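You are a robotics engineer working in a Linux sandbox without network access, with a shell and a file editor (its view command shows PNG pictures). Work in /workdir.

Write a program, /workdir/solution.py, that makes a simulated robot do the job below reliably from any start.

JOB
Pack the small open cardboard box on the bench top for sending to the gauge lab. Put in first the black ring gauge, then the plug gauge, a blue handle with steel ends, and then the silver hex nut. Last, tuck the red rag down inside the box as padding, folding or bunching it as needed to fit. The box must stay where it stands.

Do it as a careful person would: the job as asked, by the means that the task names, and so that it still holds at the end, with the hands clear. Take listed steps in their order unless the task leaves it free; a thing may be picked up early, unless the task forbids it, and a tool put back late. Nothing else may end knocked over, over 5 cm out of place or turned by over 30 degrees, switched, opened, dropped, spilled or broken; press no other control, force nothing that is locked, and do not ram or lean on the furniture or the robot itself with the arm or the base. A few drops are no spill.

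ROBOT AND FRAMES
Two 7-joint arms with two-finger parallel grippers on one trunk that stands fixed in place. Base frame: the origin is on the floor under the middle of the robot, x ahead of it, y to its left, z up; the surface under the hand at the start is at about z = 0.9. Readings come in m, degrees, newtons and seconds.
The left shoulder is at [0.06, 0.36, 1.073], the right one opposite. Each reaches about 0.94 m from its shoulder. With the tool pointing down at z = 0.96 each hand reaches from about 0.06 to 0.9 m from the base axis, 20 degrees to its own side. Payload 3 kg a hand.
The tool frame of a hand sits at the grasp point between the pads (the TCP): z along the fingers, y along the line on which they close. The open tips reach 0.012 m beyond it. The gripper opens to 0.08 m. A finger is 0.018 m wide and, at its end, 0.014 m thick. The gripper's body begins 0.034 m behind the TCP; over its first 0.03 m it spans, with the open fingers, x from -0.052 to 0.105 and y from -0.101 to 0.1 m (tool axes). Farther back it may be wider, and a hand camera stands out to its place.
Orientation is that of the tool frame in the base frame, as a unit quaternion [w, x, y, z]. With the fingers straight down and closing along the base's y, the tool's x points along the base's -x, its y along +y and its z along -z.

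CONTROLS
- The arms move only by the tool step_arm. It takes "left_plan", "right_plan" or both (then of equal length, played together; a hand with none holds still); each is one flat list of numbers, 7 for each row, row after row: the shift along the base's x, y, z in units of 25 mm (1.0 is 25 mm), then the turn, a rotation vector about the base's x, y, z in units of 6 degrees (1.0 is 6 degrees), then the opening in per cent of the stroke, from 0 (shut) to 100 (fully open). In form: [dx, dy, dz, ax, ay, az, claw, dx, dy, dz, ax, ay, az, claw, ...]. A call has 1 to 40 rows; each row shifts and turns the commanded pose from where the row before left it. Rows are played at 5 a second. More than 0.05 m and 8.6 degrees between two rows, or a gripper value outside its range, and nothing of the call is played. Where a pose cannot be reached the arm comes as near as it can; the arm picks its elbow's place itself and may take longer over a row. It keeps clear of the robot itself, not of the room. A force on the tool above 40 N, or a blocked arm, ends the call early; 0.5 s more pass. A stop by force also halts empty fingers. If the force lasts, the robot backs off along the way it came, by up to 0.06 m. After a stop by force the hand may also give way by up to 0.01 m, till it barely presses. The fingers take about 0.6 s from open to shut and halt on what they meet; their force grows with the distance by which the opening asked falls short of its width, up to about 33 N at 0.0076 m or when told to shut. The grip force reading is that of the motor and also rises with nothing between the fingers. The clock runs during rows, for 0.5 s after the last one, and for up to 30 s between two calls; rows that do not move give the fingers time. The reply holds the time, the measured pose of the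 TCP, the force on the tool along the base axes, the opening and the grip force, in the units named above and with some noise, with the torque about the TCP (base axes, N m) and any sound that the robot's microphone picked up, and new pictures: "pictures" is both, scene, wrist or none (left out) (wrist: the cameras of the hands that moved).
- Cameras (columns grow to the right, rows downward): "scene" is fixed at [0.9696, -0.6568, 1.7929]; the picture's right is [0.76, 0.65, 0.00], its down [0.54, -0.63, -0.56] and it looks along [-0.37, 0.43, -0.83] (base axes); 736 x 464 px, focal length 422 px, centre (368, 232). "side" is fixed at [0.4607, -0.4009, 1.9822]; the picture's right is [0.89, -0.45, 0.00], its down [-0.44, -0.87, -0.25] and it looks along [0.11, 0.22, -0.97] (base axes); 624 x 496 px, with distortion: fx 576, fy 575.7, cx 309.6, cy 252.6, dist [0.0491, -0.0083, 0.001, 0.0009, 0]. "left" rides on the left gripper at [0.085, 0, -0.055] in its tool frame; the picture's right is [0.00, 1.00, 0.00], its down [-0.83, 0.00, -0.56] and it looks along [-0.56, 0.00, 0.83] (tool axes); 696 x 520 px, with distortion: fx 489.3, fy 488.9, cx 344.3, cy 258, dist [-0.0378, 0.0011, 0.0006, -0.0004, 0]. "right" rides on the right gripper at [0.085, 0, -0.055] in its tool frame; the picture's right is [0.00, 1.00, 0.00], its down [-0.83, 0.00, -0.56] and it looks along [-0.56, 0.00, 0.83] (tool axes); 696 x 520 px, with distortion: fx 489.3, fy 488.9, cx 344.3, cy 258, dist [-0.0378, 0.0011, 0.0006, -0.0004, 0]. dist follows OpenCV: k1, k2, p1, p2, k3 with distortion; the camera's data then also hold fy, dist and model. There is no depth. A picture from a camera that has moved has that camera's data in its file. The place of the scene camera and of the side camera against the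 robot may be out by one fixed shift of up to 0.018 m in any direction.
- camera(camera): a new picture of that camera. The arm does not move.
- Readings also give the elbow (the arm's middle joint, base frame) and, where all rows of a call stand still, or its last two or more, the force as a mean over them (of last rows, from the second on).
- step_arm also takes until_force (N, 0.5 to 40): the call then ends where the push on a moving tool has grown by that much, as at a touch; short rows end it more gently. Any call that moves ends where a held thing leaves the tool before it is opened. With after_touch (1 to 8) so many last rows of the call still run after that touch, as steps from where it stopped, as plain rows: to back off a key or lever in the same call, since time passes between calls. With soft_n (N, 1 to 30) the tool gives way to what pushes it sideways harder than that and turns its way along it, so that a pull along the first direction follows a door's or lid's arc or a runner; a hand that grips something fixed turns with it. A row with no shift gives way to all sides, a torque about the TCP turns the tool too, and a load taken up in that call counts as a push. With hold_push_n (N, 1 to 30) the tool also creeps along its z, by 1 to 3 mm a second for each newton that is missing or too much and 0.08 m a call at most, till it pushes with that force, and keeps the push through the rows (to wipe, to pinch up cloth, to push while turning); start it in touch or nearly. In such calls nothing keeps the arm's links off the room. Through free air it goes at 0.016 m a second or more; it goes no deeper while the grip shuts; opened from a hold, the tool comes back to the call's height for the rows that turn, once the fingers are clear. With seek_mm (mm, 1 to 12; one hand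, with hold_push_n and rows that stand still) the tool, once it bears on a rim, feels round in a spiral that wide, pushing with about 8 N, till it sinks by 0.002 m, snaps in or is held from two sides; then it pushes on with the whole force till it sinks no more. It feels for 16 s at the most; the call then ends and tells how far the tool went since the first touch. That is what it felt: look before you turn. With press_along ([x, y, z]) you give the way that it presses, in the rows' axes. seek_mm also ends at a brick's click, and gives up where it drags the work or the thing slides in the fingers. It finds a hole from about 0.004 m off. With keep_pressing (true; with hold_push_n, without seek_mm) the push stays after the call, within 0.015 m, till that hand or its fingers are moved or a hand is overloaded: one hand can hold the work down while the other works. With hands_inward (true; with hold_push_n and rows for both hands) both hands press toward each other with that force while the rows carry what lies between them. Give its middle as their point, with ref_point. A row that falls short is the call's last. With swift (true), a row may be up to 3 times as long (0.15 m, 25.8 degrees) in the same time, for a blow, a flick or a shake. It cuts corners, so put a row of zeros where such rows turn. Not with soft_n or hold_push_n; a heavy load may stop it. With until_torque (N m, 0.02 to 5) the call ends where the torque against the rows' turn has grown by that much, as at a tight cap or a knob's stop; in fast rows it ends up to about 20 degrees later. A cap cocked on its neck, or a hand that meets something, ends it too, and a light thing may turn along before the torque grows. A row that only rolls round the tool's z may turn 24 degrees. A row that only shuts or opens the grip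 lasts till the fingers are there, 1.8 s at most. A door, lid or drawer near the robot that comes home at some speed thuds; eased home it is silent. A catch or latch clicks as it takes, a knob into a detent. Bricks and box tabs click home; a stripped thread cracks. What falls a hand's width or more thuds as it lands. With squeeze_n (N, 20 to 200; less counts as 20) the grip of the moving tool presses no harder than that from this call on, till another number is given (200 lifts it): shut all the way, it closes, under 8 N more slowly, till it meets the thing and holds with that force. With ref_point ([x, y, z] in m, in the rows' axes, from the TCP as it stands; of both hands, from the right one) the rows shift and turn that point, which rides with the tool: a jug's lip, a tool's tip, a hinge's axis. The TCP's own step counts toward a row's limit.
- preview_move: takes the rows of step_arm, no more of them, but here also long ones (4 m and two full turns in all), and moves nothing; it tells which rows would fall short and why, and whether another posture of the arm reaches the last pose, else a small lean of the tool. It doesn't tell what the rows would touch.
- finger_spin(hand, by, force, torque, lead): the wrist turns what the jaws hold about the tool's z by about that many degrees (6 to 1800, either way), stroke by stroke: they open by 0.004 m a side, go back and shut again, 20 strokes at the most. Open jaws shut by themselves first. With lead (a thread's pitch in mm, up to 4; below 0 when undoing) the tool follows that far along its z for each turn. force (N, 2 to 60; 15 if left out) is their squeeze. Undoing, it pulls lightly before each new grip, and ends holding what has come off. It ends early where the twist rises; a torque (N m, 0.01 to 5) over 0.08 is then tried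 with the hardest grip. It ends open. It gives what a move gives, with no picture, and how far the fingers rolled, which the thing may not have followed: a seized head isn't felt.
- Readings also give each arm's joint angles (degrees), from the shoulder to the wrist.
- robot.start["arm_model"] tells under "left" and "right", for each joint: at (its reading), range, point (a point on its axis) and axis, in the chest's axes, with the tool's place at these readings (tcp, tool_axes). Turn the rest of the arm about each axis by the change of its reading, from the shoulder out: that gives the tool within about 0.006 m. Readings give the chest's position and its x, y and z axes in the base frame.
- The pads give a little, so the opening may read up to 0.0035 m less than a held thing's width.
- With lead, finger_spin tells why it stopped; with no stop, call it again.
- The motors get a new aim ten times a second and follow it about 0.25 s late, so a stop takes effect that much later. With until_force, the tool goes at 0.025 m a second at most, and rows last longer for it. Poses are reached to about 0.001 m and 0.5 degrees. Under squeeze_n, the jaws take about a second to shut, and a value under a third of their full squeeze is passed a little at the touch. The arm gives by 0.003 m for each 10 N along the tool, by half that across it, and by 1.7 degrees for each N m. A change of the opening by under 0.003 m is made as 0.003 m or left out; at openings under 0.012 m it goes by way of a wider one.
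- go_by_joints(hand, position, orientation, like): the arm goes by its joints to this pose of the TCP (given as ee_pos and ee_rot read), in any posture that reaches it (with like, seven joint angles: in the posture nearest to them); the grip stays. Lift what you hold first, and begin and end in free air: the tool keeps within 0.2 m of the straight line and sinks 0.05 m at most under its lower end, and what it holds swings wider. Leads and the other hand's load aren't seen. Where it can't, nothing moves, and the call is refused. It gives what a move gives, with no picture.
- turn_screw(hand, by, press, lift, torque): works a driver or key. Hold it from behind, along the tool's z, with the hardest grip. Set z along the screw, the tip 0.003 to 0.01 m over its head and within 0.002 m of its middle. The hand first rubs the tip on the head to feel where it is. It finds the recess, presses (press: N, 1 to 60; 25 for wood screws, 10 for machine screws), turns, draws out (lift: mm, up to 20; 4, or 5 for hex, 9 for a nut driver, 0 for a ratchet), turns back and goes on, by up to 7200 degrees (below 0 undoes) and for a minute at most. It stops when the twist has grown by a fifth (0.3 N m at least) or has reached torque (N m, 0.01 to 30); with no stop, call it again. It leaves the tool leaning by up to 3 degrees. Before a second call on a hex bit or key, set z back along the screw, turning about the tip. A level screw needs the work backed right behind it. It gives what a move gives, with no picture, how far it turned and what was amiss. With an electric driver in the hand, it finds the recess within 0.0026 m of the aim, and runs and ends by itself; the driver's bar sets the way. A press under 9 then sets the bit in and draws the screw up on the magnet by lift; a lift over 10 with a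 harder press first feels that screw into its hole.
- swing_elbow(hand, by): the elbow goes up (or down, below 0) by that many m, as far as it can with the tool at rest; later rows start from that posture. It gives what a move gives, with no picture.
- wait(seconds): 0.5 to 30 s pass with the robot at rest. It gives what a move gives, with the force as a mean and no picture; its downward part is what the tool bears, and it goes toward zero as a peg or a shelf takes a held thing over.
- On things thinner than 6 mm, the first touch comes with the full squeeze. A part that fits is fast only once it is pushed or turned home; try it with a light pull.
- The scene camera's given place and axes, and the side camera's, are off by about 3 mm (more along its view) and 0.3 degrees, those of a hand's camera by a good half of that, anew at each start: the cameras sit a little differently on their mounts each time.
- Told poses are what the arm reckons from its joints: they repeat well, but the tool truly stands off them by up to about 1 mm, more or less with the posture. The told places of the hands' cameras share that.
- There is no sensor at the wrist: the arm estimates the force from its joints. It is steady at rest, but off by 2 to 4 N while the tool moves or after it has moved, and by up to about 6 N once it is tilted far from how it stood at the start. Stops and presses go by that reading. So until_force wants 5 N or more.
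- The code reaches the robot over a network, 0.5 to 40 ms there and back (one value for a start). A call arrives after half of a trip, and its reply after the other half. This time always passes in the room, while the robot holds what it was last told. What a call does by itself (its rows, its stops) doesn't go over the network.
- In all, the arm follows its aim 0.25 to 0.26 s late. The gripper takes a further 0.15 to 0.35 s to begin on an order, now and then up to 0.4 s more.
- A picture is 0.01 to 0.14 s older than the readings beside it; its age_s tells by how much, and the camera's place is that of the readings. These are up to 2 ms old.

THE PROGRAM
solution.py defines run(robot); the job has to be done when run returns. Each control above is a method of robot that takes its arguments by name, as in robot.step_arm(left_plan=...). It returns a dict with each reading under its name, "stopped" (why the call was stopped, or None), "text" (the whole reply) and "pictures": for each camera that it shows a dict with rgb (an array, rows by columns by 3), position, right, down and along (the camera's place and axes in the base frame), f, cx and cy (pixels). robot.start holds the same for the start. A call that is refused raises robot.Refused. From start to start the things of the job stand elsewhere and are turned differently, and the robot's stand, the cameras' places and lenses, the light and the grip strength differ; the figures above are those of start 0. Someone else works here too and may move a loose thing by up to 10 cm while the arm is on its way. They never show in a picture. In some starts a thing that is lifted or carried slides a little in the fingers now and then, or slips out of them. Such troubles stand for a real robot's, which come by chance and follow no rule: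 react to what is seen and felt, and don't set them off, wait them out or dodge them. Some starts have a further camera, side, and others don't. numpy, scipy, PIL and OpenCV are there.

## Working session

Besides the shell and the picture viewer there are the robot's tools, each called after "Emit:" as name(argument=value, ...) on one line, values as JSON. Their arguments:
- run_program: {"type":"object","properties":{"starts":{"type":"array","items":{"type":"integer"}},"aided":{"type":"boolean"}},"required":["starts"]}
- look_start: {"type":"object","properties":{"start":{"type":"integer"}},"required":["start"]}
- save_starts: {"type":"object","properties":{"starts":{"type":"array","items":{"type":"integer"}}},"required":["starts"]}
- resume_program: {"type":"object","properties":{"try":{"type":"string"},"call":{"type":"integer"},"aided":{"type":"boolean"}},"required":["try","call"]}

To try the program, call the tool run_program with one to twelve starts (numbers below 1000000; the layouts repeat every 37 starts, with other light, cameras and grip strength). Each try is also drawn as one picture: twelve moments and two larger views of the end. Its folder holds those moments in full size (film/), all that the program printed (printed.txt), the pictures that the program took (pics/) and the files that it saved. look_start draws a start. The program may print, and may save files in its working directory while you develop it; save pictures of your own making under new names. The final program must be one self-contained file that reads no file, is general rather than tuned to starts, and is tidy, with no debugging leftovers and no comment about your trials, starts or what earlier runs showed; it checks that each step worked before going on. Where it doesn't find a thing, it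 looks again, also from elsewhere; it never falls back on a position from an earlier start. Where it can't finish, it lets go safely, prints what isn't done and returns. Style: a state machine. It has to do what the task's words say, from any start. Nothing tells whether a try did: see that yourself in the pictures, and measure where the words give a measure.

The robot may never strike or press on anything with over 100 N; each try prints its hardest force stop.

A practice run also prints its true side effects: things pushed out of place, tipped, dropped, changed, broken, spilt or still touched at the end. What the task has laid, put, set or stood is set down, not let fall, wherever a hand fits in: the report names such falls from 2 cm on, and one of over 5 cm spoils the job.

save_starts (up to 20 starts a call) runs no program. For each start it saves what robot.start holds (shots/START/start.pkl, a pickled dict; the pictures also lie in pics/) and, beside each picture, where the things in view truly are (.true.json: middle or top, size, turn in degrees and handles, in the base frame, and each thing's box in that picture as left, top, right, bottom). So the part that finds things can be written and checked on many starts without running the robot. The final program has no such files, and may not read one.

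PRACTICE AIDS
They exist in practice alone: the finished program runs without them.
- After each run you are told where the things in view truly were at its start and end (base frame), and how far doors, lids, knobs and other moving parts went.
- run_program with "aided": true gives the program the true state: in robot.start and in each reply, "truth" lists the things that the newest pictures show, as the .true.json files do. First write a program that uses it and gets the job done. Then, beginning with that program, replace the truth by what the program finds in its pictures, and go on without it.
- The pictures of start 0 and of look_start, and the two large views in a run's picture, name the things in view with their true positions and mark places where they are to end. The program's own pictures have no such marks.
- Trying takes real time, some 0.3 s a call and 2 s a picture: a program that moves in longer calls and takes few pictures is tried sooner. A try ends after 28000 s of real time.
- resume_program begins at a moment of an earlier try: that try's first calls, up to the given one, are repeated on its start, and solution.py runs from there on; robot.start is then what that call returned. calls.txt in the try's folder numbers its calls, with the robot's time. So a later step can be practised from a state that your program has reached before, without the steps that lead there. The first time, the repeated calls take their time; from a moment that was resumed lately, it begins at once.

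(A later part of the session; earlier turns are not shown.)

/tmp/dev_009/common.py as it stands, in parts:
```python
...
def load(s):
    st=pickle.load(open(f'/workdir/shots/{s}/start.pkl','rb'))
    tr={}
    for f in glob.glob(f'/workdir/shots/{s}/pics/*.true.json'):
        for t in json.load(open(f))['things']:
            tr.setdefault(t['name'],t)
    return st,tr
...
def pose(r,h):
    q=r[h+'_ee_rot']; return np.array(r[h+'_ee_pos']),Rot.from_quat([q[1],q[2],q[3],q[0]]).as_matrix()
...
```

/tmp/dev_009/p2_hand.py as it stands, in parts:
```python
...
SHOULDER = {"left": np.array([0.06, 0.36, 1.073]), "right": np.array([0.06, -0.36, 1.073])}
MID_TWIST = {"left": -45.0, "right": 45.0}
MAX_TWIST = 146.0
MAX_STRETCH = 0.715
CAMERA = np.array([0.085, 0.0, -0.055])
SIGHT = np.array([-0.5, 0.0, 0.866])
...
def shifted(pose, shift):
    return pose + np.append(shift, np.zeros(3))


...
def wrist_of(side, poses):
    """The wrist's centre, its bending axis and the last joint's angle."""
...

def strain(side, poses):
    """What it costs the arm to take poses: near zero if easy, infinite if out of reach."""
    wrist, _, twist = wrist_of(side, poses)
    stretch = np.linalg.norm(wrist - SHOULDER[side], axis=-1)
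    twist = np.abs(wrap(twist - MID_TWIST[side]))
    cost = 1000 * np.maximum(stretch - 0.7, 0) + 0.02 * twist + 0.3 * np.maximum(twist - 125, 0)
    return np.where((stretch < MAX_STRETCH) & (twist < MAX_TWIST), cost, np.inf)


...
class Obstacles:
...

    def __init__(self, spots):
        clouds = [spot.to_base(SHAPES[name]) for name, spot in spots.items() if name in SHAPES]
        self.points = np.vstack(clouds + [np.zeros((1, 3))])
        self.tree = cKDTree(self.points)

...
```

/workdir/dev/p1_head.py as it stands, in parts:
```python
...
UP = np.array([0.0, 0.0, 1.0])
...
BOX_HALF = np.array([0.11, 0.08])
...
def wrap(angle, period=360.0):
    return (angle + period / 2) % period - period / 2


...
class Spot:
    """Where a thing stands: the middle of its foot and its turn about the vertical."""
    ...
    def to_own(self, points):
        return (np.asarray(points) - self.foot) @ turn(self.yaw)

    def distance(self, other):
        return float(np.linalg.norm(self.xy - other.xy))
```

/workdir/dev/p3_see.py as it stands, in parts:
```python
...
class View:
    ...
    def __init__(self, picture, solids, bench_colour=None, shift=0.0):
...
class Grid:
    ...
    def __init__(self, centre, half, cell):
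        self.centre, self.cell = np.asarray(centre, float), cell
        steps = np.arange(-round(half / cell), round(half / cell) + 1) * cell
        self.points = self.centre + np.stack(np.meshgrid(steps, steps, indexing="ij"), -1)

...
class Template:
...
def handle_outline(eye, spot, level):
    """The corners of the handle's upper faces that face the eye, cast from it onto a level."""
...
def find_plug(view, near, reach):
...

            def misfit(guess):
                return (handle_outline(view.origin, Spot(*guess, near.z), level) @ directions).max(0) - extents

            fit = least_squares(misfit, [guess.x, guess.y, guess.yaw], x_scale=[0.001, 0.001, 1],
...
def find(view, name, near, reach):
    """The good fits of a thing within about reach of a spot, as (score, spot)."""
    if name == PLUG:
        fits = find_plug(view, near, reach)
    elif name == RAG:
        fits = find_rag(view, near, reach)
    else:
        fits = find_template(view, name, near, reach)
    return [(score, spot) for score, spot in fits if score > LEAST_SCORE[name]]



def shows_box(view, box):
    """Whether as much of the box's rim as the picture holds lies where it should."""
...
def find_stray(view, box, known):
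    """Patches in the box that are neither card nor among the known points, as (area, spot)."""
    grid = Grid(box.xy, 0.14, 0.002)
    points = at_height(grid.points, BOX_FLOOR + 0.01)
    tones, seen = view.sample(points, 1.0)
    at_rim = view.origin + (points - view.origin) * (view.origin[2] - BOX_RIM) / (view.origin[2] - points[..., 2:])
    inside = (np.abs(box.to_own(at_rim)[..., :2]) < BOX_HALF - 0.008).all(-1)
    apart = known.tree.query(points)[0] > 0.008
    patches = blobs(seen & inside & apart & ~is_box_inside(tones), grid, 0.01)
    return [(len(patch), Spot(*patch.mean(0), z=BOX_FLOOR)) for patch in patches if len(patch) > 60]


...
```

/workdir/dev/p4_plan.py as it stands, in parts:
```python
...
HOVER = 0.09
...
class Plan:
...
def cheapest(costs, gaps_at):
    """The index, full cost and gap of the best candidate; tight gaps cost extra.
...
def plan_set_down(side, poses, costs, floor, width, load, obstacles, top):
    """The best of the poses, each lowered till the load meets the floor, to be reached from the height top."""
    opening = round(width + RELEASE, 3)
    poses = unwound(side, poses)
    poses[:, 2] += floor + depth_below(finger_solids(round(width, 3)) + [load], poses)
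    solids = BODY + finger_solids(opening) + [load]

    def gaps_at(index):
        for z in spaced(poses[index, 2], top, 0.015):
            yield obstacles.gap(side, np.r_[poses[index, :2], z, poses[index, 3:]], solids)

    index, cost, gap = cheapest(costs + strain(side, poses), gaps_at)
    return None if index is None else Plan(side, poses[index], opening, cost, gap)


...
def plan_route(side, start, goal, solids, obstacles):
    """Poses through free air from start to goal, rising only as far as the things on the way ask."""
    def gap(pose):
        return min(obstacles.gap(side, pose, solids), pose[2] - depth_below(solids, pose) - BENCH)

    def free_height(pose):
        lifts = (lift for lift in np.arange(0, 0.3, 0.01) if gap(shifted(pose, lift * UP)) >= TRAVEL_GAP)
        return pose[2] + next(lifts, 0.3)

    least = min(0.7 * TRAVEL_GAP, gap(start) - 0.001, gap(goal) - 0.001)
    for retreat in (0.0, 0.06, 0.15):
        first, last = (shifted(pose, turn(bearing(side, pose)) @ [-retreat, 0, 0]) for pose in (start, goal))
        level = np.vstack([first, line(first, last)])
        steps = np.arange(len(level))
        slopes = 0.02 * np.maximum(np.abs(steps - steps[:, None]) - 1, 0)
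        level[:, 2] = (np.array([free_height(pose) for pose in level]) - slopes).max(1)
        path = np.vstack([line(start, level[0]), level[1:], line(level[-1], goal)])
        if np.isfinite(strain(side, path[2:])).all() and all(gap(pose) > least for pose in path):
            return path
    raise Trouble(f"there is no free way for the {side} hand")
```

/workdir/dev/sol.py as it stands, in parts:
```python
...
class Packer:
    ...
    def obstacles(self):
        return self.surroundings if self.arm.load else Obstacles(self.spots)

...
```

```bash
cd /workdir/dev; cat p6_job.py; cat wrap.py; cat build.py
```

```text
# ---------------------------------------------------------------- the job

ORDER = (RING, PLUG, NUT, RAG)
PARKED = {"left": (0.45, 0.45, 1.22, 0, 0, 0), "right": (0.45, -0.45, 1.22, 0, 0, 0)}
SURVEY = [("right", (0.58, -0.12, 1.2, 0, 0, -15)), ("right", (0.68, -0.08, 1.2, 0, 0, 0)),
          ("right", (0.58, -0.5, 1.34, 0, 0, -10)),
          ("left", (0.58, 0.28, 1.2, 0, 0, -15)), ("left", (0.68, 0.1, 1.2, 0, 0, 0))]
SURVEY_AGAIN = [("left", (0.72, 0.2, 1.2, -60, 0, -10)), ("left", (0.66, 0.1, 1.2, -170, 0, -20)),
                ("right", (0.7, -0.15, 1.2, 60, 0, -10)), ("right", (0.7, -0.3, 1.2, 180, 0, -20)),
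                ("right", (0.68, -0.5, 1.2, -60, 0, -10)), ("right", (0.66, -0.55, 1.2, 160, 0, -20))]
HANGING_RAG = Solid(slab(0.1, 0.05, 0.0), slab(0.09, 0.05, 0.15))
LAYING = [(0.015, 0.145), (0.055, 0.13), (0.055, 0.112), (0.02, 0.105), (-0.015, 0.09), (-0.035, 0.07)]
SMALL_CHANGE = (0.012, 0.012, 0.012, 11, 8, 6)
MOST_STEPS = 200


class State(enum.Enum):
    SURVEY = enum.auto()
    SEARCH = enum.auto()
    APPROACH = enum.auto()
    GRASP = enum.auto()
    NUDGE = enum.auto()
    CARRY = enum.auto()
    SET_DOWN = enum.auto()
    CHECK = enum.auto()
    PINCH = enum.auto()
    LAY = enum.auto()
    INSPECT = enum.auto()
    TUCK = enum.auto()
    NEXT = enum.auto()
    RECOVER = enum.auto()
    FINISH = enum.auto()
    DONE = enum.auto()


# How many troubles a state may have with one thing before the job is given up.
PATIENCE = dict.fromkeys(State, 6) | {State.SURVEY: 1, State.SEARCH: 2, State.NUDGE: 4}


class Packer:
    """The state machine: each state is a method that gives the next state."""

    def __init__(self, robot):
        self.arms = {side: Arm(robot, side) for side in SHOULDER}
        self.arm = self.arms["right"]
        self.spots = {}
        self.to_pack = list(ORDER)
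        self.grasp_plan = None
        self.set_down_plan = None
        self.failed_grasps = []
        self.troubles = []

    def run(self):
        state, steps = State.SURVEY, 0
        while state is not State.DONE:
            steps += 1
            if steps > MOST_STEPS or any(self.troubles.count(s) > PATIENCE[s] for s in State):
                state = State.FINISH
            try:
                state = getattr(self, state.name.lower())()
            except Trouble as trouble:
                print(f"{self.thing}: {trouble}")
                self.troubles.append(state)
                state = State.DONE if state is State.FINISH else State.RECOVER

    # ------------------------------------------------------------ what is known

    @property
    def thing(self):
        return self.to_pack[0] if self.to_pack else None

    @property
    def packed(self):
        return [name for name in PARTS if name not in self.to_pack]

    @property
    def surroundings(self):
        """Everything but the thing that is being packed."""
        return Obstacles({name: spot for name, spot in self.spots.items() if name != self.thing})

    @property
    def obstacles(self):
        return self.surroundings if self.arm.load else Obstacles(self.spots)

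    def lies_on(self, name, point, half):
        return name in self.spots and bool(np.all(np.abs(self.spots[name].to_own(point[:3])[:2]) < half))

    def in_box(self, point):
        return self.lies_on(BOX, point, BOX_HALF)

    def is_plausible(self, name, spot):
        if name == TESTER:
            return spot.x + BENCH_EDGE > 0.3
        if name in PARTS:
            on_tester = self.lies_on(TESTER, spot.foot - [0.1, 0, 0], (0.15, 0.12))
            return not (on_tester or self.lies_on(TRAY, spot.foot, (0.1, 0.125)))
        return True

    def note(self, name, fits):
        """Takes the best plausible fit as the thing's spot; tells whether there was one."""
        fits = [fit for fit in fits if self.is_plausible(name, fit[1])]
        if not fits:
            return False
        spot = max(fits, key=lambda fit: fit[0])[1]
        if name == BOX and BOX in self.spots:
            spot = replace(spot, yaw=self.spots[BOX].yaw + wrap(spot.yaw - self.spots[BOX].yaw, 180))
        self.spots[name] = spot
        return True

    def is_holding(self):
        return self.arm.load is not None and self.arm.width > 0.6 * HEIGHT[self.thing]

    def mind_load(self):
        if not self.is_holding():
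            raise Trouble("it is not between the fingers")

    # ------------------------------------------------------------ looking

    def use(self, side):
        """Makes an arm the working one, with the other one parked."""
        self.park(self.arms["left" if side == "right" else "right"])
        self.arm = self.arms[side]

    def park(self, arm):
        if np.linalg.norm(arm.pose[:3] - PARKED[arm.side][:3]) > 0.02:
            arm.travel(unwound(arm.side, PARKED[arm.side]), self.obstacles)

    def look_from(self, side, pose):
        self.use(side)
        if not self.arm.load:
            self.arm.opening = STROKE
        self.arm.travel(unwound(side, pose), self.obstacles)
        return self.arm.look()

    def see(self, view, name, reach):
        """Looks in a view for a thing near its last spot."""
        return self.note(name, find(view, name, self.spots[name], reach))

    def views_of(self, name, distance):
        """Yields views that show a thing, each from another side, until none is left."""
        for pose in viewpoints("right", self.spots[name].foot, distance):
            view = self.look_from("right", pose)
            if self.see(view, name, 0.13):
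                yield view

    def view_of(self, name, distance):
        """A view with the thing in its middle."""
        for _ in range(3):
            expected = self.spots[name]
            view = next(self.views_of(name, distance), None)
            if view and self.spots[name].distance(expected) < 0.025:
                return view
        raise Trouble(f"the {name} is not where it was")

    def see_in_box(self, view, name):
        fits = find(view, name, replace(self.spots[BOX], z=BOX_FLOOR), 0.13)
        return self.note(name, [fit for fit in fits if self.in_box(fit[1].foot)])

    def sweep(self, names):
        """Looks over the whole bench for things, and again from elsewhere for those still missing."""
        fits = {name: [] for name in names}
        for number, (side, pose) in enumerate(SURVEY + SURVEY_AGAIN, 1):
            view = self.look_from(side, pose)
            for name in names:
                fits[name] += find(view, name, Spot(0.75, pose[1]), 0.3)
            missing = [name for name in names if not self.note(name, fits[name]) and name != TRAY]
            if number >= len(SURVEY) and not missing:
                return
        raise Trouble("not seen on the bench: " + ", ".join(missing))

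    # ------------------------------------------------------------ choosing

    def best_grasp(self, sides, *liked):
        obstacles = self.obstacles
        leanings = [(pose, -15) for pose in liked] + [(pose, 60) for pose in self.failed_grasps]
        plans = [plan_grasp(side, self.thing, self.spots[self.thing], obstacles, leanings) for side in sides]
        return min(filter(None, plans), key=lambda plan: plan.cost + 20 * (plan.side == "left"), default=None)

    def go_above_set_down(self):
        """Plans the held part's set-down, in the box if the grasp suits that, and brings it above there."""
        arm, grasp, plan = self.arm, self.grasp_plan, None
        if arm.side == "right" and grasp.skew <= 15 and -16 < grasp.pose[5] < 6:
            plan = plan_stow(self.thing, self.spots[BOX], grasp, arm.width, arm.load, self.obstacles)
        plan = plan or plan_relay(self.spots, grasp, arm.width, arm.load, self.obstacles)
        if plan is None:
            raise Trouble("there is no room to set it down")
        self.set_down_plan = plan
        arm.travel(shifted(plan.pose, (0.088 if self.in_box(plan.pose) else 0.025) * UP), self.obstacles)

    def over_box(self, across, height):
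        """The upright pose over the box's middle, with the jaws closing across the box."""
        box = self.spots[BOX]
        yaw = min((box.yaw, box.yaw + 180), key=lambda yaw: strain("right", np.r_[box.foot, yaw, 0, 0]))
        return unwound("right", np.r_[box.to_base([0, across, height]), yaw, 0, 0])

    # ------------------------------------------------------------ states

    def survey(self):
        """Finds the box, the things to pack and the equipment that stands in the way."""
        self.sweep((TESTER, TRAY, BOX, *ORDER))
        self.view_of(BOX, 0.36)
        return State.APPROACH

    def search(self):
        """Finds the thing anew: near its last spot, or else anywhere on the bench."""
        name = self.thing
        self.spots[name] = spot = replace(self.spots[name], z=BENCH)
        side = "right" if spot.y < 0.1 else "left"
        for pose in viewpoints(side, spot.foot, 0.32)[:2]:
            if self.see(self.look_from(side, pose), name, 0.2):
                break
        else:
            self.sweep([name])
        if self.in_box(self.spots[name].foot):
            return State.INSPECT if name == RAG else State.CHECK
        return State.PINCH if name == RAG else State.APPROACH

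    def approach(self):
        """Brings a hand over the part and looks at it from there."""
        self.grasp_plan = plan = self.best_grasp(SHOULDER)
        if plan is None and self.thing == PLUG:
            return State.NUDGE
        if plan is None:
            raise Trouble("no hand can take it where it lies")
        self.use(plan.side)
        self.arm.opening = plan.opening
        self.arm.travel(backed_off(plan.pose, HOVER), self.obstacles)
        view = self.arm.look()
        if not (self.see(view, self.thing, 0.02) or self.see(view, self.thing, 0.12)):
            raise Trouble("it is not under the hand")
        return State.GRASP

    def grasp(self):
        """Comes down on the part, with a last look on the way, shuts the hand and lifts."""
        arm, name, spot = self.arm, self.thing, self.spots[self.thing]
        self.grasp_plan = plan = self.best_grasp([arm.side], self.grasp_plan.pose)
        if plan is None or np.any(np.abs(backed_off(plan.pose, HOVER) - arm.pose) > SMALL_CHANGE):
            return State.APPROACH
        arm.opening = plan.opening
        arm.follow(line(arm.pose, backed_off(plan.pose, HOVER)))
        if arm.creep(backed_off(plan.pose, NEAR)):
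            seen = self.see(arm.look(), name, 0.03)
            if self.spots[name].distance(spot) > 0.008 or not (seen or State.GRASP in self.troubles):
                raise Trouble("it is no longer where it was")
            arm.creep(plan.pose)
        if np.linalg.norm(arm.pose[:3] - plan.pose[:3]) > 0.004:
            self.failed_grasps.append(plan.pose)
            raise Trouble("the hand met something on its way down")
        arm.grip(0.0)
        held = Spot(*(spot.xy if name == PLUG else plan.pose[:2]), plan.pose[3], spot.z)
        arm.load = Solid((held.to_base(SHAPES[name]) - plan.pose[:3]) @ frames(plan.pose))
        self.mind_load()
        arm.follow(line(arm.pose, backed_off(plan.pose, NEAR), 0.01))
        return State.CARRY

    def nudge(self):
        """Swings one end of the plug nearer, so that a hand can take it."""
        plug = self.spots[PLUG]
        plans = [plan_nudge(side, plug, self.obstacles, self.surroundings) for side in SHOULDER]
        if not any(plans):
            raise Trouble("no hand can reach it where it lies")
        _, side, way = min(filter(None, plans))
        self.use(side)
        arm = self.arm
        arm.opening = 0.0
        arm.travel(backed_off(way[0], HOVER), self.obstacles)
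        if self.see(arm.look(), PLUG, 0.12) and self.spots[PLUG].distance(plug) > 0.005:
            return State.APPROACH
        if not arm.creep(way[0]):
            raise Trouble("the fingers met something beside it")
        arm.creep(way[1])
        arm.creep(arm.pose + way[2] - way[1])
        arm.follow(line(arm.pose, backed_off(arm.pose, NEAR), 0.01))
        self.troubles.append(State.NUDGE)
        return State.SEARCH

    def carry(self):
        """Brings the held part above its place and makes sure that the box has not moved."""
        self.mind_load()
        self.go_above_set_down()
        if self.in_box(self.set_down_plan.pose) and not shows_box(self.arm.look(), self.spots[BOX]):
            view = self.view_of(BOX, 0.3)
            for name in self.packed:
                self.see_in_box(view, name)
            self.go_above_set_down()
        return State.SET_DOWN

    def set_down(self):
        """Lowers the part till it stands, lets go with the fingertips off the floor, and rises."""
        arm, plan, above = self.arm, self.set_down_plan, self.arm.pose
        self.mind_load()
        arm.creep(plan.pose)
        if arm.pose[2] > plan.pose[2] + 0.015:
            arm.follow(line(arm.pose, above, 0.01))
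            raise Trouble("it met something on its way down")
        arm.follow([shifted(arm.pose, (0.0015 + RELEASE / 2 * abs(frames(plan.pose)[2, 1])) * UP)])
        arm.grip(plan.opening)
        middle = frames(plan.pose) @ arm.load.vertices.mean(0) + plan.pose[:3]
        self.spots[self.thing] = Spot(*middle[:2], plan.pose[3])
        arm.load = None
        arm.follow(line(arm.pose, shifted(above, 0.01 * UP), 0.01))
        return State.CHECK if self.in_box(middle) else State.APPROACH

    def check(self):
        """Looks into the box for the part, which may also lie askew."""
        strays = []
        for view in itertools.islice(self.views_of(BOX, 0.3), 2):
            for name in self.packed:
                self.see_in_box(view, name)
            if self.see_in_box(view, self.thing):
                return State.NEXT
            strays.append(find_stray(view, self.spots[BOX], self.surroundings))
        if strays and all(strays) and self.note(self.thing, strays[0]):
            return State.NEXT
        raise Trouble("it is not seen in the box")

    def pinch(self):
        """Presses the open fingers on the rag's middle, shuts them and lifts the fold."""
        whole = self.view_of(RAG, 0.36)
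        arm, plan = self.arm, self.best_grasp(["right"])
        if plan is None:
            raise Trouble("the hand cannot take it where it lies")
        arm.travel(backed_off(plan.pose, HOVER), self.obstacles)
        change = rag_change(whole, arm.look(), self.spots[RAG])
        print("rag change", change)
        if change > 0.06:
            raise Trouble("it is no longer where it was")
        arm.creep(shifted(plan.pose, -0.006 * UP))
        arm.step(np.zeros((2, 6)), hold_push_n=6)
        arm.opening = 0.0
        arm.step(np.zeros((6, 6)), hold_push_n=6)
        arm.load = HANGING_RAG
        arm.follow(line(arm.pose, shifted(plan.pose, 0.19 * UP), 0.015))
        return State.LAY

    def lay(self):
        """Lowers the doubled rag along one wall and lays it over the parts."""
        arm = self.arm
        self.mind_load()
        arm.travel(self.over_box(0.015, 0.25), self.obstacles)
        self.mind_load()
        way = [arm.pose] + [self.over_box(*point) for point in LAYING]
        if not arm.follow(np.vstack([line(*leg, 0.008) for leg in zip(way, way[1:])])):
            raise Trouble("the hand was stopped over the box")
        arm.creep(self.over_box(-0.035, 0.044))
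        arm.grip(0.014)
        arm.load = None
        arm.follow(line(arm.pose, self.over_box(-0.035, 0.12), 0.007))
        return State.INSPECT

    def inspect(self):
        """Looks from several sides whether the rag is in the box and under its rim."""
        for view in itertools.islice(self.views_of(BOX, 0.32), 3):
            print("on rim", len(rag_on_rim(view, self.spots[BOX])))
        return State.NEXT

    def tuck(self):
        return State.NEXT

    def next(self):
        self.to_pack.pop(0)
        self.failed_grasps.clear()
        self.troubles.clear()
        if not self.to_pack:
            return State.FINISH
        return State.PINCH if self.thing == RAG else State.APPROACH

    def recover(self):
        """Backs the hand out and goes on from what it holds."""
        arm = self.arm
        if any(name not in self.spots for name in (TESTER, BOX, *ORDER)):
            return State.SURVEY
        if arm.load:
            arm.grip(0.0)
            if self.is_holding():
                return State.LAY if self.thing == RAG else State.CARRY
            self.spots[self.thing] = Spot(*arm.pose[:2])
            arm.load = None
        self.rise()
        return State.SEARCH

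    def rise(self):
        """Takes the empty hand up out of the box or off the bench, and opens it."""
        arm, pose = self.arm, self.arm.pose
        if self.in_box(pose) and pose[2] < BOX_RIM + 0.04:
            arm.follow(line(pose, shifted(pose, (BOX_RIM + 0.04 - pose[2]) * UP), 0.01))
        elif pose[2] < BENCH + 0.05:
            arm.follow(line(pose, backed_off(pose, 0.05), 0.01))
        arm.grip(STROKE)

    def finish(self):
        """Sets down what is still held, tells what is not done and parks the hands."""
        arm = self.arm
        if self.to_pack:
            print("not packed: " + ", ".join(self.to_pack))
        if arm.load:
            arm.creep(np.r_[arm.pose[:2], BENCH + 0.015, arm.pose[3:]])
            arm.grip(min(arm.width + RELEASE, STROKE))
            arm.load = None
            self.rise()
        for arm in self.arms.values():
            self.park(arm)
        return State.DONE


def run(robot):
    Packer(robot).run()
"""dev wrapper: logs calls, beliefs vs truth, keeps pictures"""
import pickle, time, numpy as np, sol
TN={'shipping box':sol.BOX,'shop rag':sol.RAG,'run-out tester front roller':sol.TESTER}
def off(r,h):
    e=np.array(r[h+'_elbow'])-sol.SHOULDER[h]; p=np.array(r[h+'_ee_pos'])-sol.SHOULDER[h]
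    return (p[0]*e[1]-p[1]*e[0])/np.hypot(*p[:2])
class Proxy:
    def __init__(s,robot):
        s.robot=robot; s.start=robot.start; s.Refused=robot.Refused; s.r=robot.start; s.shots=[]; s.truth={}; s.n=0; s.take(robot.start)
    def take(s,r):
        for t in r.get('truth') or []:
            n=TN.get(t['name'],t['name']); o=s.truth.get(n); s.truth[n]=t
            if o and n!='shaft' and (np.abs(np.subtract(o['centre'],t['centre'])).max()>0.0015 or abs(o.get('now',0)-t.get('now',0))>1): print('      TRUTH',n,o['centre'],'->',t['centre'],t.get('yaw'),t.get('tilt'),t.get('top_z',''),t.get('now',''))
    def step_arm(s,**k):
        s.n+=1; s.r=r=s.robot.step_arm(**k); h='left' if 'left_plan' in k else 'right'
        print('   ',s.n,'%.1f'%r['time_s'],h[0],len(k[h+'_plan'])//7,{a:b for a,b in k.items() if 'plan' not in a} or '',r[h+'_ee_pos'],'F',r[h+'_ft_force'],'w',r[h+'_grip_width'],'q',[round(x) for x in r[h+'_joint angles']],'el %.2f'%off(r,h),(r['stopped'] or '')[:90])
        return r
    def swing_elbow(s,**k):
        s.n+=1; s.r=r=s.robot.swing_elbow(**k); h=k['hand']; print('   ',s.n,'swing',r[h+'_ee_pos'],r[h+'_joint angles'],off(r,h),r['stopped']); return r
    def wait(s,**k):
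        s.n+=1; s.r=s.robot.wait(**k); return s.r
    def camera(s,camera):
        s.n+=1; r=s.robot.camera(camera=camera); s.take(r)
        s.shots.append(({k:v for k,v in s.r.items() if k not in('pictures','text')},dict(r['pictures'][camera],name=camera,truth=dict(s.truth))))
        print('   ',s.n,'pic',len(s.shots)-1); return r
def run(robot,patch=None):
    import sys; out=sys.stdout; sys.stdout=open('log.txt','w',buffering=1)
    px=Proxy(robot); P=sol.Packer
    def logged(name,f):
        def g(self):
            print(name.upper(),self.to_pack[:1],'cpu %.0f'%time.process_time()); return f(self)
        return g
    for st in sol.State:
        n=st.name.lower()
        if hasattr(P,n): setattr(P,n,logged(n,getattr(P,n)))
    note=P.note; last={}
    def note2(self,name,fits):
        ok=note(self,name,fits)
        if ok and last.get(name)!=self.spots[name]:
            sp=last[name]=self.spots[name]; t=px.truth.get(name)
            e='' if not t else 'err %s %.1f tilt %s'%(((sp.xy-t['centre'][:2])*1e3).round(1),sol.wrap(sp.yaw-t.get('yaw',sp.yaw),{sol.NUT:60,sol.RING:1e-3,sol.TRAY:90}.get(name,180)),t.get('tilt'))
            print('      see',name,'%.2f'%max(f[0] for f in fits),sp.xy.round(3),round(sp.yaw),e)
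        elif not ok and name==self.thing and len(self.spots)==7: print('      miss',name)
        return ok
    P.note=note2
    for fn in('plan_grasp','plan_stow','plan_relay'):
        def mk(f,fn=fn):
            def g(*a):
                p=f(*a)
                if p: print('     ',fn,p.side,p.pose.round(3).tolist(),'op',p.opening,'skew',p.skew,'c%.0f gap%.1f'%(p.cost,p.gap*1e3))
                return p
            return g
        setattr(sol,fn,mk(getattr(sol,fn)))
    try:
        if patch: patch(px)
        else: sol.run(px)
    finally:
        pickle.dump(px.shots,open('shots.pkl','wb')); sys.stdout=out
        L=[l.strip()[:70] for l in open('log.txt') if ': ' in l and not l.startswith(' ')]
        print(L[:6],'rag top',px.truth.get('rag',{}).get('top_z'),'cpu %.0f'%time.process_time())
import glob
open('/workdir/dev/sol.py','w').write(''.join(open(f).read() for f in sorted(glob.glob('/workdir/dev/p[0-9]_*.py'))))
```

```bash
cd /workdir; ls runs | tail -30; cat runs/014_start11/log.txt | cut -c1-200 | tail -60
```

```text
004_start5
004_start6
004_start8
005_start0
006_start0
007_start1
007_start2
007_start3
007_start4
008_start1
008_start2
008_start4
008_start5
009_start7
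010_start16
010_start2
010_start6
010_start8
013_start39
013_start45
014_start10
014_start11
014_start12
014_start13
014_start14
014_start15
014_start17
014_start18
014_start19
014_start9
      TRUTH plug gauge [0.779, -0.561, 1.012] -> [0.782, -0.563, 0.914] -113.0 0  
    84 pic 21
      see ring gauge 0.57 [ 0.688 -0.548] 0 err [-2.  -1.6] 0.0 tilt 0
      see plug gauge 0.85 [ 0.782 -0.56 ] 68 err [-0.1  3. ] 1.0 tilt 0
NEXT ['plug gauge'] cpu 37
APPROACH ['hex nut'] cpu 37
      plan_grasp left [0.716, 0.112, 0.915, -44.0, 0.0, 0.0] op 0.054 skew 0.0 c3 gap10.0
      plan_grasp right [0.716, 0.112, 0.916, 196.0, 0.0, -10.0] op 0.054 skew 0.0 c15 gap10.0
    85 211.3 r 35  [0.7005, 0.1076, 1.0036] F [0.5, -0.9, 1.1] w 0.0539 q [18, 49, 31, 63, -30, 66, -147] el -0.05 
    86 pic 22
      see hex nut 0.74 [0.718 0.112] 16 err [ 0.  -1.5] 0.0 tilt 0
GRASP ['hex nut'] cpu 37
      plan_grasp right [0.718, 0.112, 0.916, 196.0, 0.0, -10.0] op 0.054 skew 0.0 c-0 gap10.0
    87 212.1 r 1  [0.7035, 0.1074, 1.0051] F [0.5, 0.1, 1.0] w 0.0539 q [18, 50, 31, 61, -30, 66, -148] el -0.05 
    88 214.8 r 11 {'until_force': 7.0} [0.7116, 0.1094, 0.951] F [0.4, 1.7, -0.2] w 0.0539 q [20, 54, 29, 60, -31, 62, -147] el -0.04 
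    89 pic 23
      see hex nut 0.65 [0.72  0.112] 16 err [ 1.5 -1. ] 0.0 tilt 0
    90 216.9 r 8 {'until_force': 7.0} [0.719, 0.1116, 0.9166] F [-0.4, -1.3, 0.2] w 0.0539 q [20, 58, 29, 58, -32, 60, -147] el -0.04 
    91 218.4 r 3  [0.7183, 0.1117, 0.9166] F [0.2, -1.2, -0.2] w 0.0299 q [20, 58, 29, 58, -32, 60, -147] el -0.04 
    92 219.7 r 4  [0.7128, 0.1092, 0.9503] F [0.0, -0.7, -1.4] w 0.0299 q [19, 55, 30, 60, -31, 62, -147] el -0.05 
CARRY ['hex nut'] cpu 37
      plan_stow right [0.73, -0.509, 0.924, -113.2, -15.0, -10.0] op 0.042 skew 0.0 c32 gap7.8
hex nut: there is no free way for the right hand
RECOVER ['hex nut'] cpu 40
    93 223.5 r 3  [0.7126, 0.1096, 0.9504] F [0.1, -0.7, -1.3] w 0.0299 q [19, 55, 30, 60, -31, 62, -147] el -0.05 
CARRY ['hex nut'] cpu 40
      plan_stow right [0.73, -0.509, 0.924, -113.2, -15.0, -10.0] op 0.042 skew 0.0 c32 gap7.8
hex nut: there is no free way for the right hand
RECOVER ['hex nut'] cpu 43
    94 227.5 r 3  [0.7126, 0.1096, 0.9504] F [-0.1, -0.7, -1.4] w 0.0299 q [19, 55, 30, 60, -31, 62, -147] el -0.05 
CARRY ['hex nut'] cpu 43
      plan_stow right [0.73, -0.509, 0.924, -113.2, -15.0, -10.0] op 0.042 skew 0.0 c32 gap7.8
hex nut: there is no free way for the right hand
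RECOVER ['hex nut'] cpu 46
    95 231.5 r 3  [0.7126, 0.1096, 0.9504] F [-0.1, -0.6, -1.3] w 0.0299 q [19, 55, 30, 60, -31, 62, -147] el -0.05 
CARRY ['hex nut'] cpu 46
      plan_stow right [0.73, -0.509, 0.924, -113.2, -15.0, -10.0] op 0.042 skew 0.0 c32 gap7.8
hex nut: there is no free way for the right hand
RECOVER ['hex nut'] cpu 48
    96 235.2 r 3  [0.7126, 0.1096, 0.9504] F [0.0, -0.8, -1.2] w 0.0299 q [19, 55, 30, 60, -31, 62, -147] el -0.05 
CARRY ['hex nut'] cpu 48
      plan_stow right [0.73, -0.509, 0.924, -113.2, -15.0, -10.0] op 0.042 skew 0.0 c32 gap7.8
hex nut: there is no free way for the right hand
RECOVER ['hex nut'] cpu 51
    97 238.9 r 3  [0.7126, 0.1096, 0.9504] F [0.0, -0.7, -1.4] w 0.0299 q [19, 55, 30, 60, -31, 62, -147] el -0.05 
CARRY ['hex nut'] cpu 51
      plan_stow right [0.73, -0.509, 0.924, -113.2, -15.0, -10.0] op 0.042 skew 0.0 c32 gap7.8
hex nut: there is no free way for the right hand
RECOVER ['hex nut'] cpu 54
    98 242.9 r 3  [0.7126, 0.1096, 0.9504] F [0.0, -0.6, -1.3] w 0.0299 q [19, 55, 30, 60, -31, 62, -147] el -0.05 
CARRY ['hex nut'] cpu 54
      plan_stow right [0.73, -0.509, 0.924, -113.2, -15.0, -10.0] op 0.042 skew 0.0 c32 gap7.8
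hex nut: there is no free way for the right hand
FINISH ['hex nut'] cpu 56
not packed: hex nut, rag
    99 247.7 r 8 {'until_force': 7.0} [0.7124, 0.1098, 0.9166] F [0.3, 0.8, 2.1] w 0.0299 q [19, 57, 29, 62, -32, 59, -146] el -0.05 
    100 249.2 r 3  [0.7123, 0.1096, 0.9157] F [0.4, 0.3, 0.4] w 0.0418 q [19, 57, 29, 62, -32, 59, -146] el -0.05 
    101 250.8 r 5  [0.7038, 0.1075, 0.9651] F [0.9, 1.0, 0.3] w 0.0418 q [18, 52, 30, 64, -30, 62, -147] el -0.05 
    102 252.2 r 3  [0.7039, 0.1075, 0.9648] F [0.5, 1.3, 0.4] w 0.0799 q [18, 52, 30, 64, -30, 62, -147] el -0.05 
    103 260.0 r 36  [0.4493, -0.4504, 1.2195] F [-2.2, -0.1, 0.3] w 0.0799 q [-22, -29, 6, 125, 4, 84, -17] el 0.02 
```

```bash
cd /workdir/dev; cat tg.py; echo ----; cat stress.py; echo ----; cat sh.py; echo; cat tq.py
```

```text
import build, time
from common import *
from sol import *
def spots(s):
    st,tr=load(s); off=np.array(tr['shop rag']['centre'][:2])-[0.683,-0.152]
    T={n:Spot(*tr[k]['centre'][:2],tr[k]['yaw']) for n,k in((RING,RING),(NUT,NUT),(PLUG,PLUG),(BOX,'shipping box'))}
    T[TESTER]=Spot(*off+[.9,.18]);T[TRAY]=Spot(*off+[.63,.4]);T[RAG]=Spot(*off+[.683,-.152],6)
    return T
if __name__=='__main__':
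  for s in range(20):
    T=spots(s)
    for n in PARTS+(RAG,):
        o=Obstacles(T); t=time.time()
        P=[p for p in (plan_grasp(h,n,T[n],o) for h in('right','left')) if p]
        if not P: print(s,n,'NONE',T[n]); T.pop(n); continue
        p=min(P,key=lambda p:p.cost+20*(p.side=='left'))
        if p.cost>12: print(s,n,p.side,p.pose.round(3).tolist(),'op',p.opening,'skew',p.skew,'cost %.0f gap %.1f t %.1f'%(p.cost,p.gap*1e3,time.time()-t),'R %.3f'%np.linalg.norm(T[n].xy-SHOULDER[p.side][:2]))
        T.pop(n)
  print(len(o.points))
----
import build, sys, time
from common import *
from sol import *
rng=np.random.default_rng(int(sys.argv[2]) if len(sys.argv)>2 else 0)
name={'r':RING,'p':PLUG,'n':NUT}[sys.argv[1]]
def sample():
    while True:
        off=np.array([rng.choice([0,.05,.1]),rng.choice([0,-.05,-.1])])
        T={TESTER:Spot(*off+[.9,.18]),TRAY:Spot(*off+[.63,.4]),BOX:Spot(*off+[.65,-.45],0)}
        p=np.array([rng.uniform(.7,.87),rng.uniform(-.2,.33)])+off
        s=Spot(*p,rng.uniform(0,180))
        R=min(np.linalg.norm(p-SHOULDER[h][:2]) for h in SHOULDER)
        if R>0.925: continue
        o=Obstacles(T)
        if o.tree.query(s.to_base(SHAPES[name]))[0].min()<0.004 or (p[0]-off[0]>.85 and .06<p[1]-off[1]<.3) or (np.abs(p-T[TRAY].xy)<[.1,.125]).all(): continue
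        T[name]=s; return T,off,R
if __name__=='__main__':
  C=[]
  for i in range(int(sys.argv[3]) if len(sys.argv)>3 else 150):
    T,off,R=sample(); o=Obstacles(T); t=time.time()
    P=[p for p in (plan_grasp(h,name,T[name],o) for h in('right','left')) if p]
    p=min(P,key=lambda p:p.cost) if P else None
    C.append(p.cost if p else np.inf)
    if not p or p.cost>150: print(off,(T[name].xy-off).round(3),round(T[name].yaw),'R %.3f'%R,p and 'c%.0f gap %.1f skew %d'%(p.cost,p.gap*1e3,p.skew),'t%.1f'%(time.time()-t))
  C=np.array(C); print(name,'none',np.isinf(C).mean(),'>150',(C>150).mean(),'>100',(C>100).mean())
----
import sys; from common import *
# sh.py out RUN:START:idx,idx ...
ims=[]
for a in sys.argv[2:]:
    run,st,idx=a.split(':')
    L=pickle.load(open(f'/workdir/runs/{run}_start{st}/shots.pkl','rb'))
    for i in (range(len(L)) if idx=='all' else [int(i) for i in idx.split(',')]):
        ims.append(cv2.putText(L[i][1]['rgb'].copy(),f'{st}:{i}',(5,30),0,1,(255,255,0),2))
n=len(ims); save(sys.argv[1]+'.png',montage(ims,min(n,3 if n<=9 else 4),(480,360) if n<=9 else (360,270)))

import build, sys
from common import *
from sol import *
def shots(run):
    L=pickle.load(open(run+'/shots.pkl','rb')); col={}; err={}; out=[]
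    for r,p in L:
        h=p['name']; P,R=pose(r,h); w=r[h+'_grip_width']
        if h not in err: err[h]=mount_error(p,P,R)
        v=View(p,[x.vertices@R.T+P for x in finger_solids(round(w,3))],col.get(h),R@err[h]); col.setdefault(h,v.bench_colour); v.truth=p['truth']; v.P=P; v.R=R; v.w=w; out.append(v)
    return out
if __name__=='__main__':
  E=[]
  for run in sorted(glob.glob('/workdir/runs/'+sys.argv[1]+'*/shots.pkl')):
    run=run[:-10]
    for i,v in enumerate(shots(run)):
        t=v.truth.get(PLUG)
        if not t or t['foot_top_z'][0]>0.906 or t['centre'][2]>0.916: continue
        c=Spot(*t['centre'][:2],t['yaw'],t['foot_top_z'][0])
        for sc,sp in find_plug(v,c,0.03):
            e=(c.to_own(sp.foot)*1e3)[:2]; va=np.degrees(np.arctan2(np.linalg.norm(v.origin[:2]-c.xy),v.origin[2]-c.z)); dy=wrap(sp.yaw-c.yaw,180)
            E.append([sc,*e,dy,va])
            if '007_start1' not in run and '007_start2' not in run and (abs(e[0]+4.5)>4.5 or abs(e[1])>3.5 or abs(dy)>3 or sc<.55): print(run[-11:],i,'%.2f'%sc,e.round(1),'%.1f'%dy,'view %.0f d%.2f'%(va,np.linalg.norm(v.origin-c.foot)))
  E=np.array(E); print(len(E),np.median(E,0).round(2),E.std(0).round(2))
```

```bash
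cd /workdir/dev; cp -r /workdir/dev /tmp/dev_014; python - <<'E'
import re
def sub(f,a,b,c=1):
    s=open(f).read(); assert s.count(a)>=1,(f,a); open(f,'w').write(s.replace(a,b,c))
# reach limits
sub('p2_hand.py','MAX_TWIST = 146.0\nMAX_STRETCH = 0.715\n','MAX_TWIST = 154.0\nMAX_STRETCH = 0.718\n')
sub('p2_hand.py','''def strain(side, poses):
    """What it costs the arm to take poses: near zero if easy, infinite if out of reach."""
    wrist, _, twist = wrist_of(side, poses)
    stretch = np.linalg.norm(wrist - SHOULDER[side], axis=-1)
    twist = np.abs(wrap(twist - MID_TWIST[side]))
    cost = 1000 * np.maximum(stretch - 0.7, 0) + 0.02 * twist + 0.3 * np.maximum(twist - 125, 0)
    return np.where((stretch < MAX_STRETCH) & (twist < MAX_TWIST), cost, np.inf)
''','''def strain(side, poses, reserve=1.0):
    """What it costs the arm to take poses: near zero if easy, infinite if out of reach.

    The reserve leaves room for the way to a pose.
    """
    wrist, _, twist = wrist_of(side, poses)
    stretch = np.linalg.norm(wrist - SHOULDER[side], axis=-1)
    twist = np.abs(wrap(twist - MID_TWIST[side]))
    cost = 1000 * np.maximum(stretch - 0.7, 0) + 0.02 * twist + 0.3 * np.maximum(twist - 125, 0)
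    return np.where((stretch < MAX_STRETCH - 0.003 * reserve) & (twist < MAX_TWIST - 8 * reserve), cost, np.inf)
''')
sub('p4_plan.py','np.isfinite(strain(side, path[2:])).all()','np.isfinite(strain(side, path[2:], reserve=0)).all()')
sub('p4_plan.py','''    index, cost, gap = cheapest(costs + strain(side, poses), gaps_at)
    return None if index is None else Plan(side, poses[index], opening, cost, gap)''','''    costs = costs + np.maximum(strain(side, poses), strain(side, shifted(poses, HOVER * UP)))
    index, cost, gap = cheapest(costs, gaps_at)
    return None if index is None else Plan(side, poses[index], opening, cost, gap)''')
# spot.covers, obstacles.spots
sub('p1_head.py','''    def distance(self, other):
        return float(np.linalg.norm(self.xy - other.xy))
''','''    def covers(self, points, half):
        """Whether points lie over or under the rectangle with these half sides round the spot."""
        return (np.abs(self.to_own(points)[..., :2]) < half).all(-1)

    def distance(self, other):
        return float(np.linalg.norm(self.xy - other.xy))
''')
sub('p2_hand.py','''    def __init__(self, spots):
''','''    def __init__(self, spots):
        self.spots = dict(spots)
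''')
sub('p3_see.py','inside = (np.abs(box.to_own(at_rim)[..., :2]) < BOX_HALF - 0.008).all(-1)','inside = box.covers(at_rim, BOX_HALF - 0.008)')
sub('p3_see.py','''            def misfit(guess):
                return (handle_outline(view.origin, Spot(*guess, near.z), level) @ directions).max(0) - extents
''','''            def misfit(trial):
                return (handle_outline(view.origin, Spot(*trial, near.z), level) @ directions).max(0) - extents
''')
sub('p3_see.py','LEAST_SCORE[name]]\n\n\n\n','LEAST_SCORE[name]]\n\n\n')
E
python - <<'E'
import sys; sys.path.insert(0,'/workdir/dev')
from common import *
st,tr=load(0); print(tr['shop rag'])
E
cd /workdir; grep -h "TRUTH rag" runs/014_start1[579]/log.txt | head
```

```text
{'name': 'shop rag', 'centre': [0.683, -0.152, 0.901], 'corners': [[0.789, -0.238, 0.901], [0.767, -0.042, 0.901], [0.57, -0.063, 0.901], [0.592, -0.259, 0.901]], 'top_z': 0.901, 'own_corners': [[0.57, -0.063, 0.901], [0.592, -0.259, 0.901], [0.789, -0.238, 0.901], [0.767, -0.042, 0.901]], 'lies_open': 1.0, 'box': [283, 169, 423, 295]}
      TRUTH rag [0.733, -0.202, 0.901] -> [0.733, -0.19, 0.901] None None 0.901 
      TRUTH rag [0.733, -0.19, 0.901] -> [0.726, -0.521, 0.923] None None 0.946 
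      TRUTH rag [0.783, -0.202, 0.901] -> [0.78, -0.192, 0.901] None None 0.901 
      TRUTH rag [0.78, -0.192, 0.901] -> [0.75, -0.467, 0.926] None None 0.962 
      TRUTH rag [0.732, -0.152, 0.901] -> [0.711, -0.449, 0.925] None None 0.945 
```

```bash
cd /workdir; for s in 15 17; do grep -B14 -m1 "TRUTH rag" runs/014_start$s/log.txt | cut -c1-170; echo; done
```

```text
      see plug gauge 0.91 [ 0.744 -0.077] 181 err [ 4.9 -0.4] -0.2 tilt 0
GRASP ['plug gauge'] cpu 32
      plan_grasp right [0.744, -0.077, 0.915, 0.791, 0.0, 0.0] op 0.046 skew 0.0 c-11 gap10.0
    47 129.6 r 1  [0.7435, -0.0776, 1.0053] F [1.2, 0.2, 0.6] w 0.0459 q [19, 39, 5, 72, -4, 70, 23] el -0.01 
    48 132.7 r 12 {'until_force': 7.0} [0.7437, -0.0777, 0.9501] F [1.6, -0.6, 1.4] w 0.0459 q [19, 42, 5, 75, -4, 64, 23] el -0.01 
    49 pic 13
      see plug gauge 0.89 [ 0.744 -0.077] 0 err [5.2 0.1] -1.0 tilt 0
    50 134.8 r 8 {'until_force': 7.0} [0.7437, -0.0777, 0.9152] F [-0.5, -0.1, 1.0] w 0.0459 q [19, 44, 5, 77, -4, 59, 23] el -0.01 
    51 136.3 r 3  [0.7438, -0.0777, 0.9149] F [-0.3, -0.1, 1.0] w 0.0208 q [19, 44, 5, 77, -4, 59, 23] el -0.01 
    52 137.7 r 4  [0.7441, -0.0771, 0.95] F [0.9, 0.0, -0.4] w 0.0208 q [19, 42, 5, 74, -3, 64, 23] el -0.01 
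CARRY ['plug gauge'] cpu 32
      plan_stow right [0.755, -0.488, 0.928, -56.4, 15.0, 0.0] op 0.033 skew 0.0 c26 gap7.8
    53 145.7 r 23  [0.7542, -0.489, 1.0159] F [0.8, -1.1, -0.6] w 0.0208 q [-6, 25, -7, 95, 18, 51, 34] el 0.00 
      TRUTH plug gauge [0.739, -0.077, 0.91] -> [0.752, -0.484, 1.011] 123.0 15  
      TRUTH rag [0.733, -0.202, 0.901] -> [0.733, -0.19, 0.901] None None 0.901 

      see plug gauge 0.92 [ 0.725 -0.071] 177 err [-3.7 -0.6] 0.7 tilt 120
GRASP ['plug gauge'] cpu 43
      plan_grasp right [0.725, -0.071, 0.915, -3.284, 0.0, 0.0] op 0.046 skew 0.0 c-11 gap10.0
    73 185.6 r 1  [0.7248, -0.0698, 1.0053] F [-0.2, -0.4, 0.6] w 0.0457 q [21, 36, 3, 77, -2, 67, 28] el -0.01 
    74 188.5 r 12 {'until_force': 7.0} [0.7253, -0.0715, 0.9497] F [-0.4, 0.2, 1.4] w 0.0457 q [21, 38, 3, 80, -2, 61, 28] el -0.01 
    75 pic 19
      see plug gauge 0.94 [ 0.725 -0.07 ] 177 err [-3.7 -0.2] 1.0 tilt 120
    76 190.5 r 7 {'until_force': 7.0} [0.7255, -0.0712, 0.915] F [0.1, -1.1, 1.5] w 0.0457 q [21, 41, 3, 82, -2, 58, 28] el -0.01 
    77 192.1 r 3  [0.7254, -0.0714, 0.9151] F [0.1, -1.4, 0.9] w 0.0205 q [21, 41, 3, 82, -3, 58, 28] el -0.01 
    78 193.4 r 4  [0.7251, -0.0705, 0.9497] F [-0.1, 0.0, -0.8] w 0.0205 q [21, 38, 3, 80, -2, 61, 28] el -0.01 
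CARRY ['plug gauge'] cpu 43
      plan_stow right [0.758, -0.42, 0.928, -30.0, 15.0, 0.0] op 0.033 skew 0.0 c26 gap7.8
    79 200.8 r 20  [0.7577, -0.4198, 1.0162] F [-0.3, -1.3, 1.0] w 0.0205 q [-6, 26, -2, 92, 18, 57, 13] el -0.01 
      TRUTH plug gauge [0.729, -0.07, 0.91] -> [0.762, -0.42, 1.011] -30.0 105  
      TRUTH rag [0.783, -0.202, 0.901] -> [0.78, -0.192, 0.901] None None 0.901 
```

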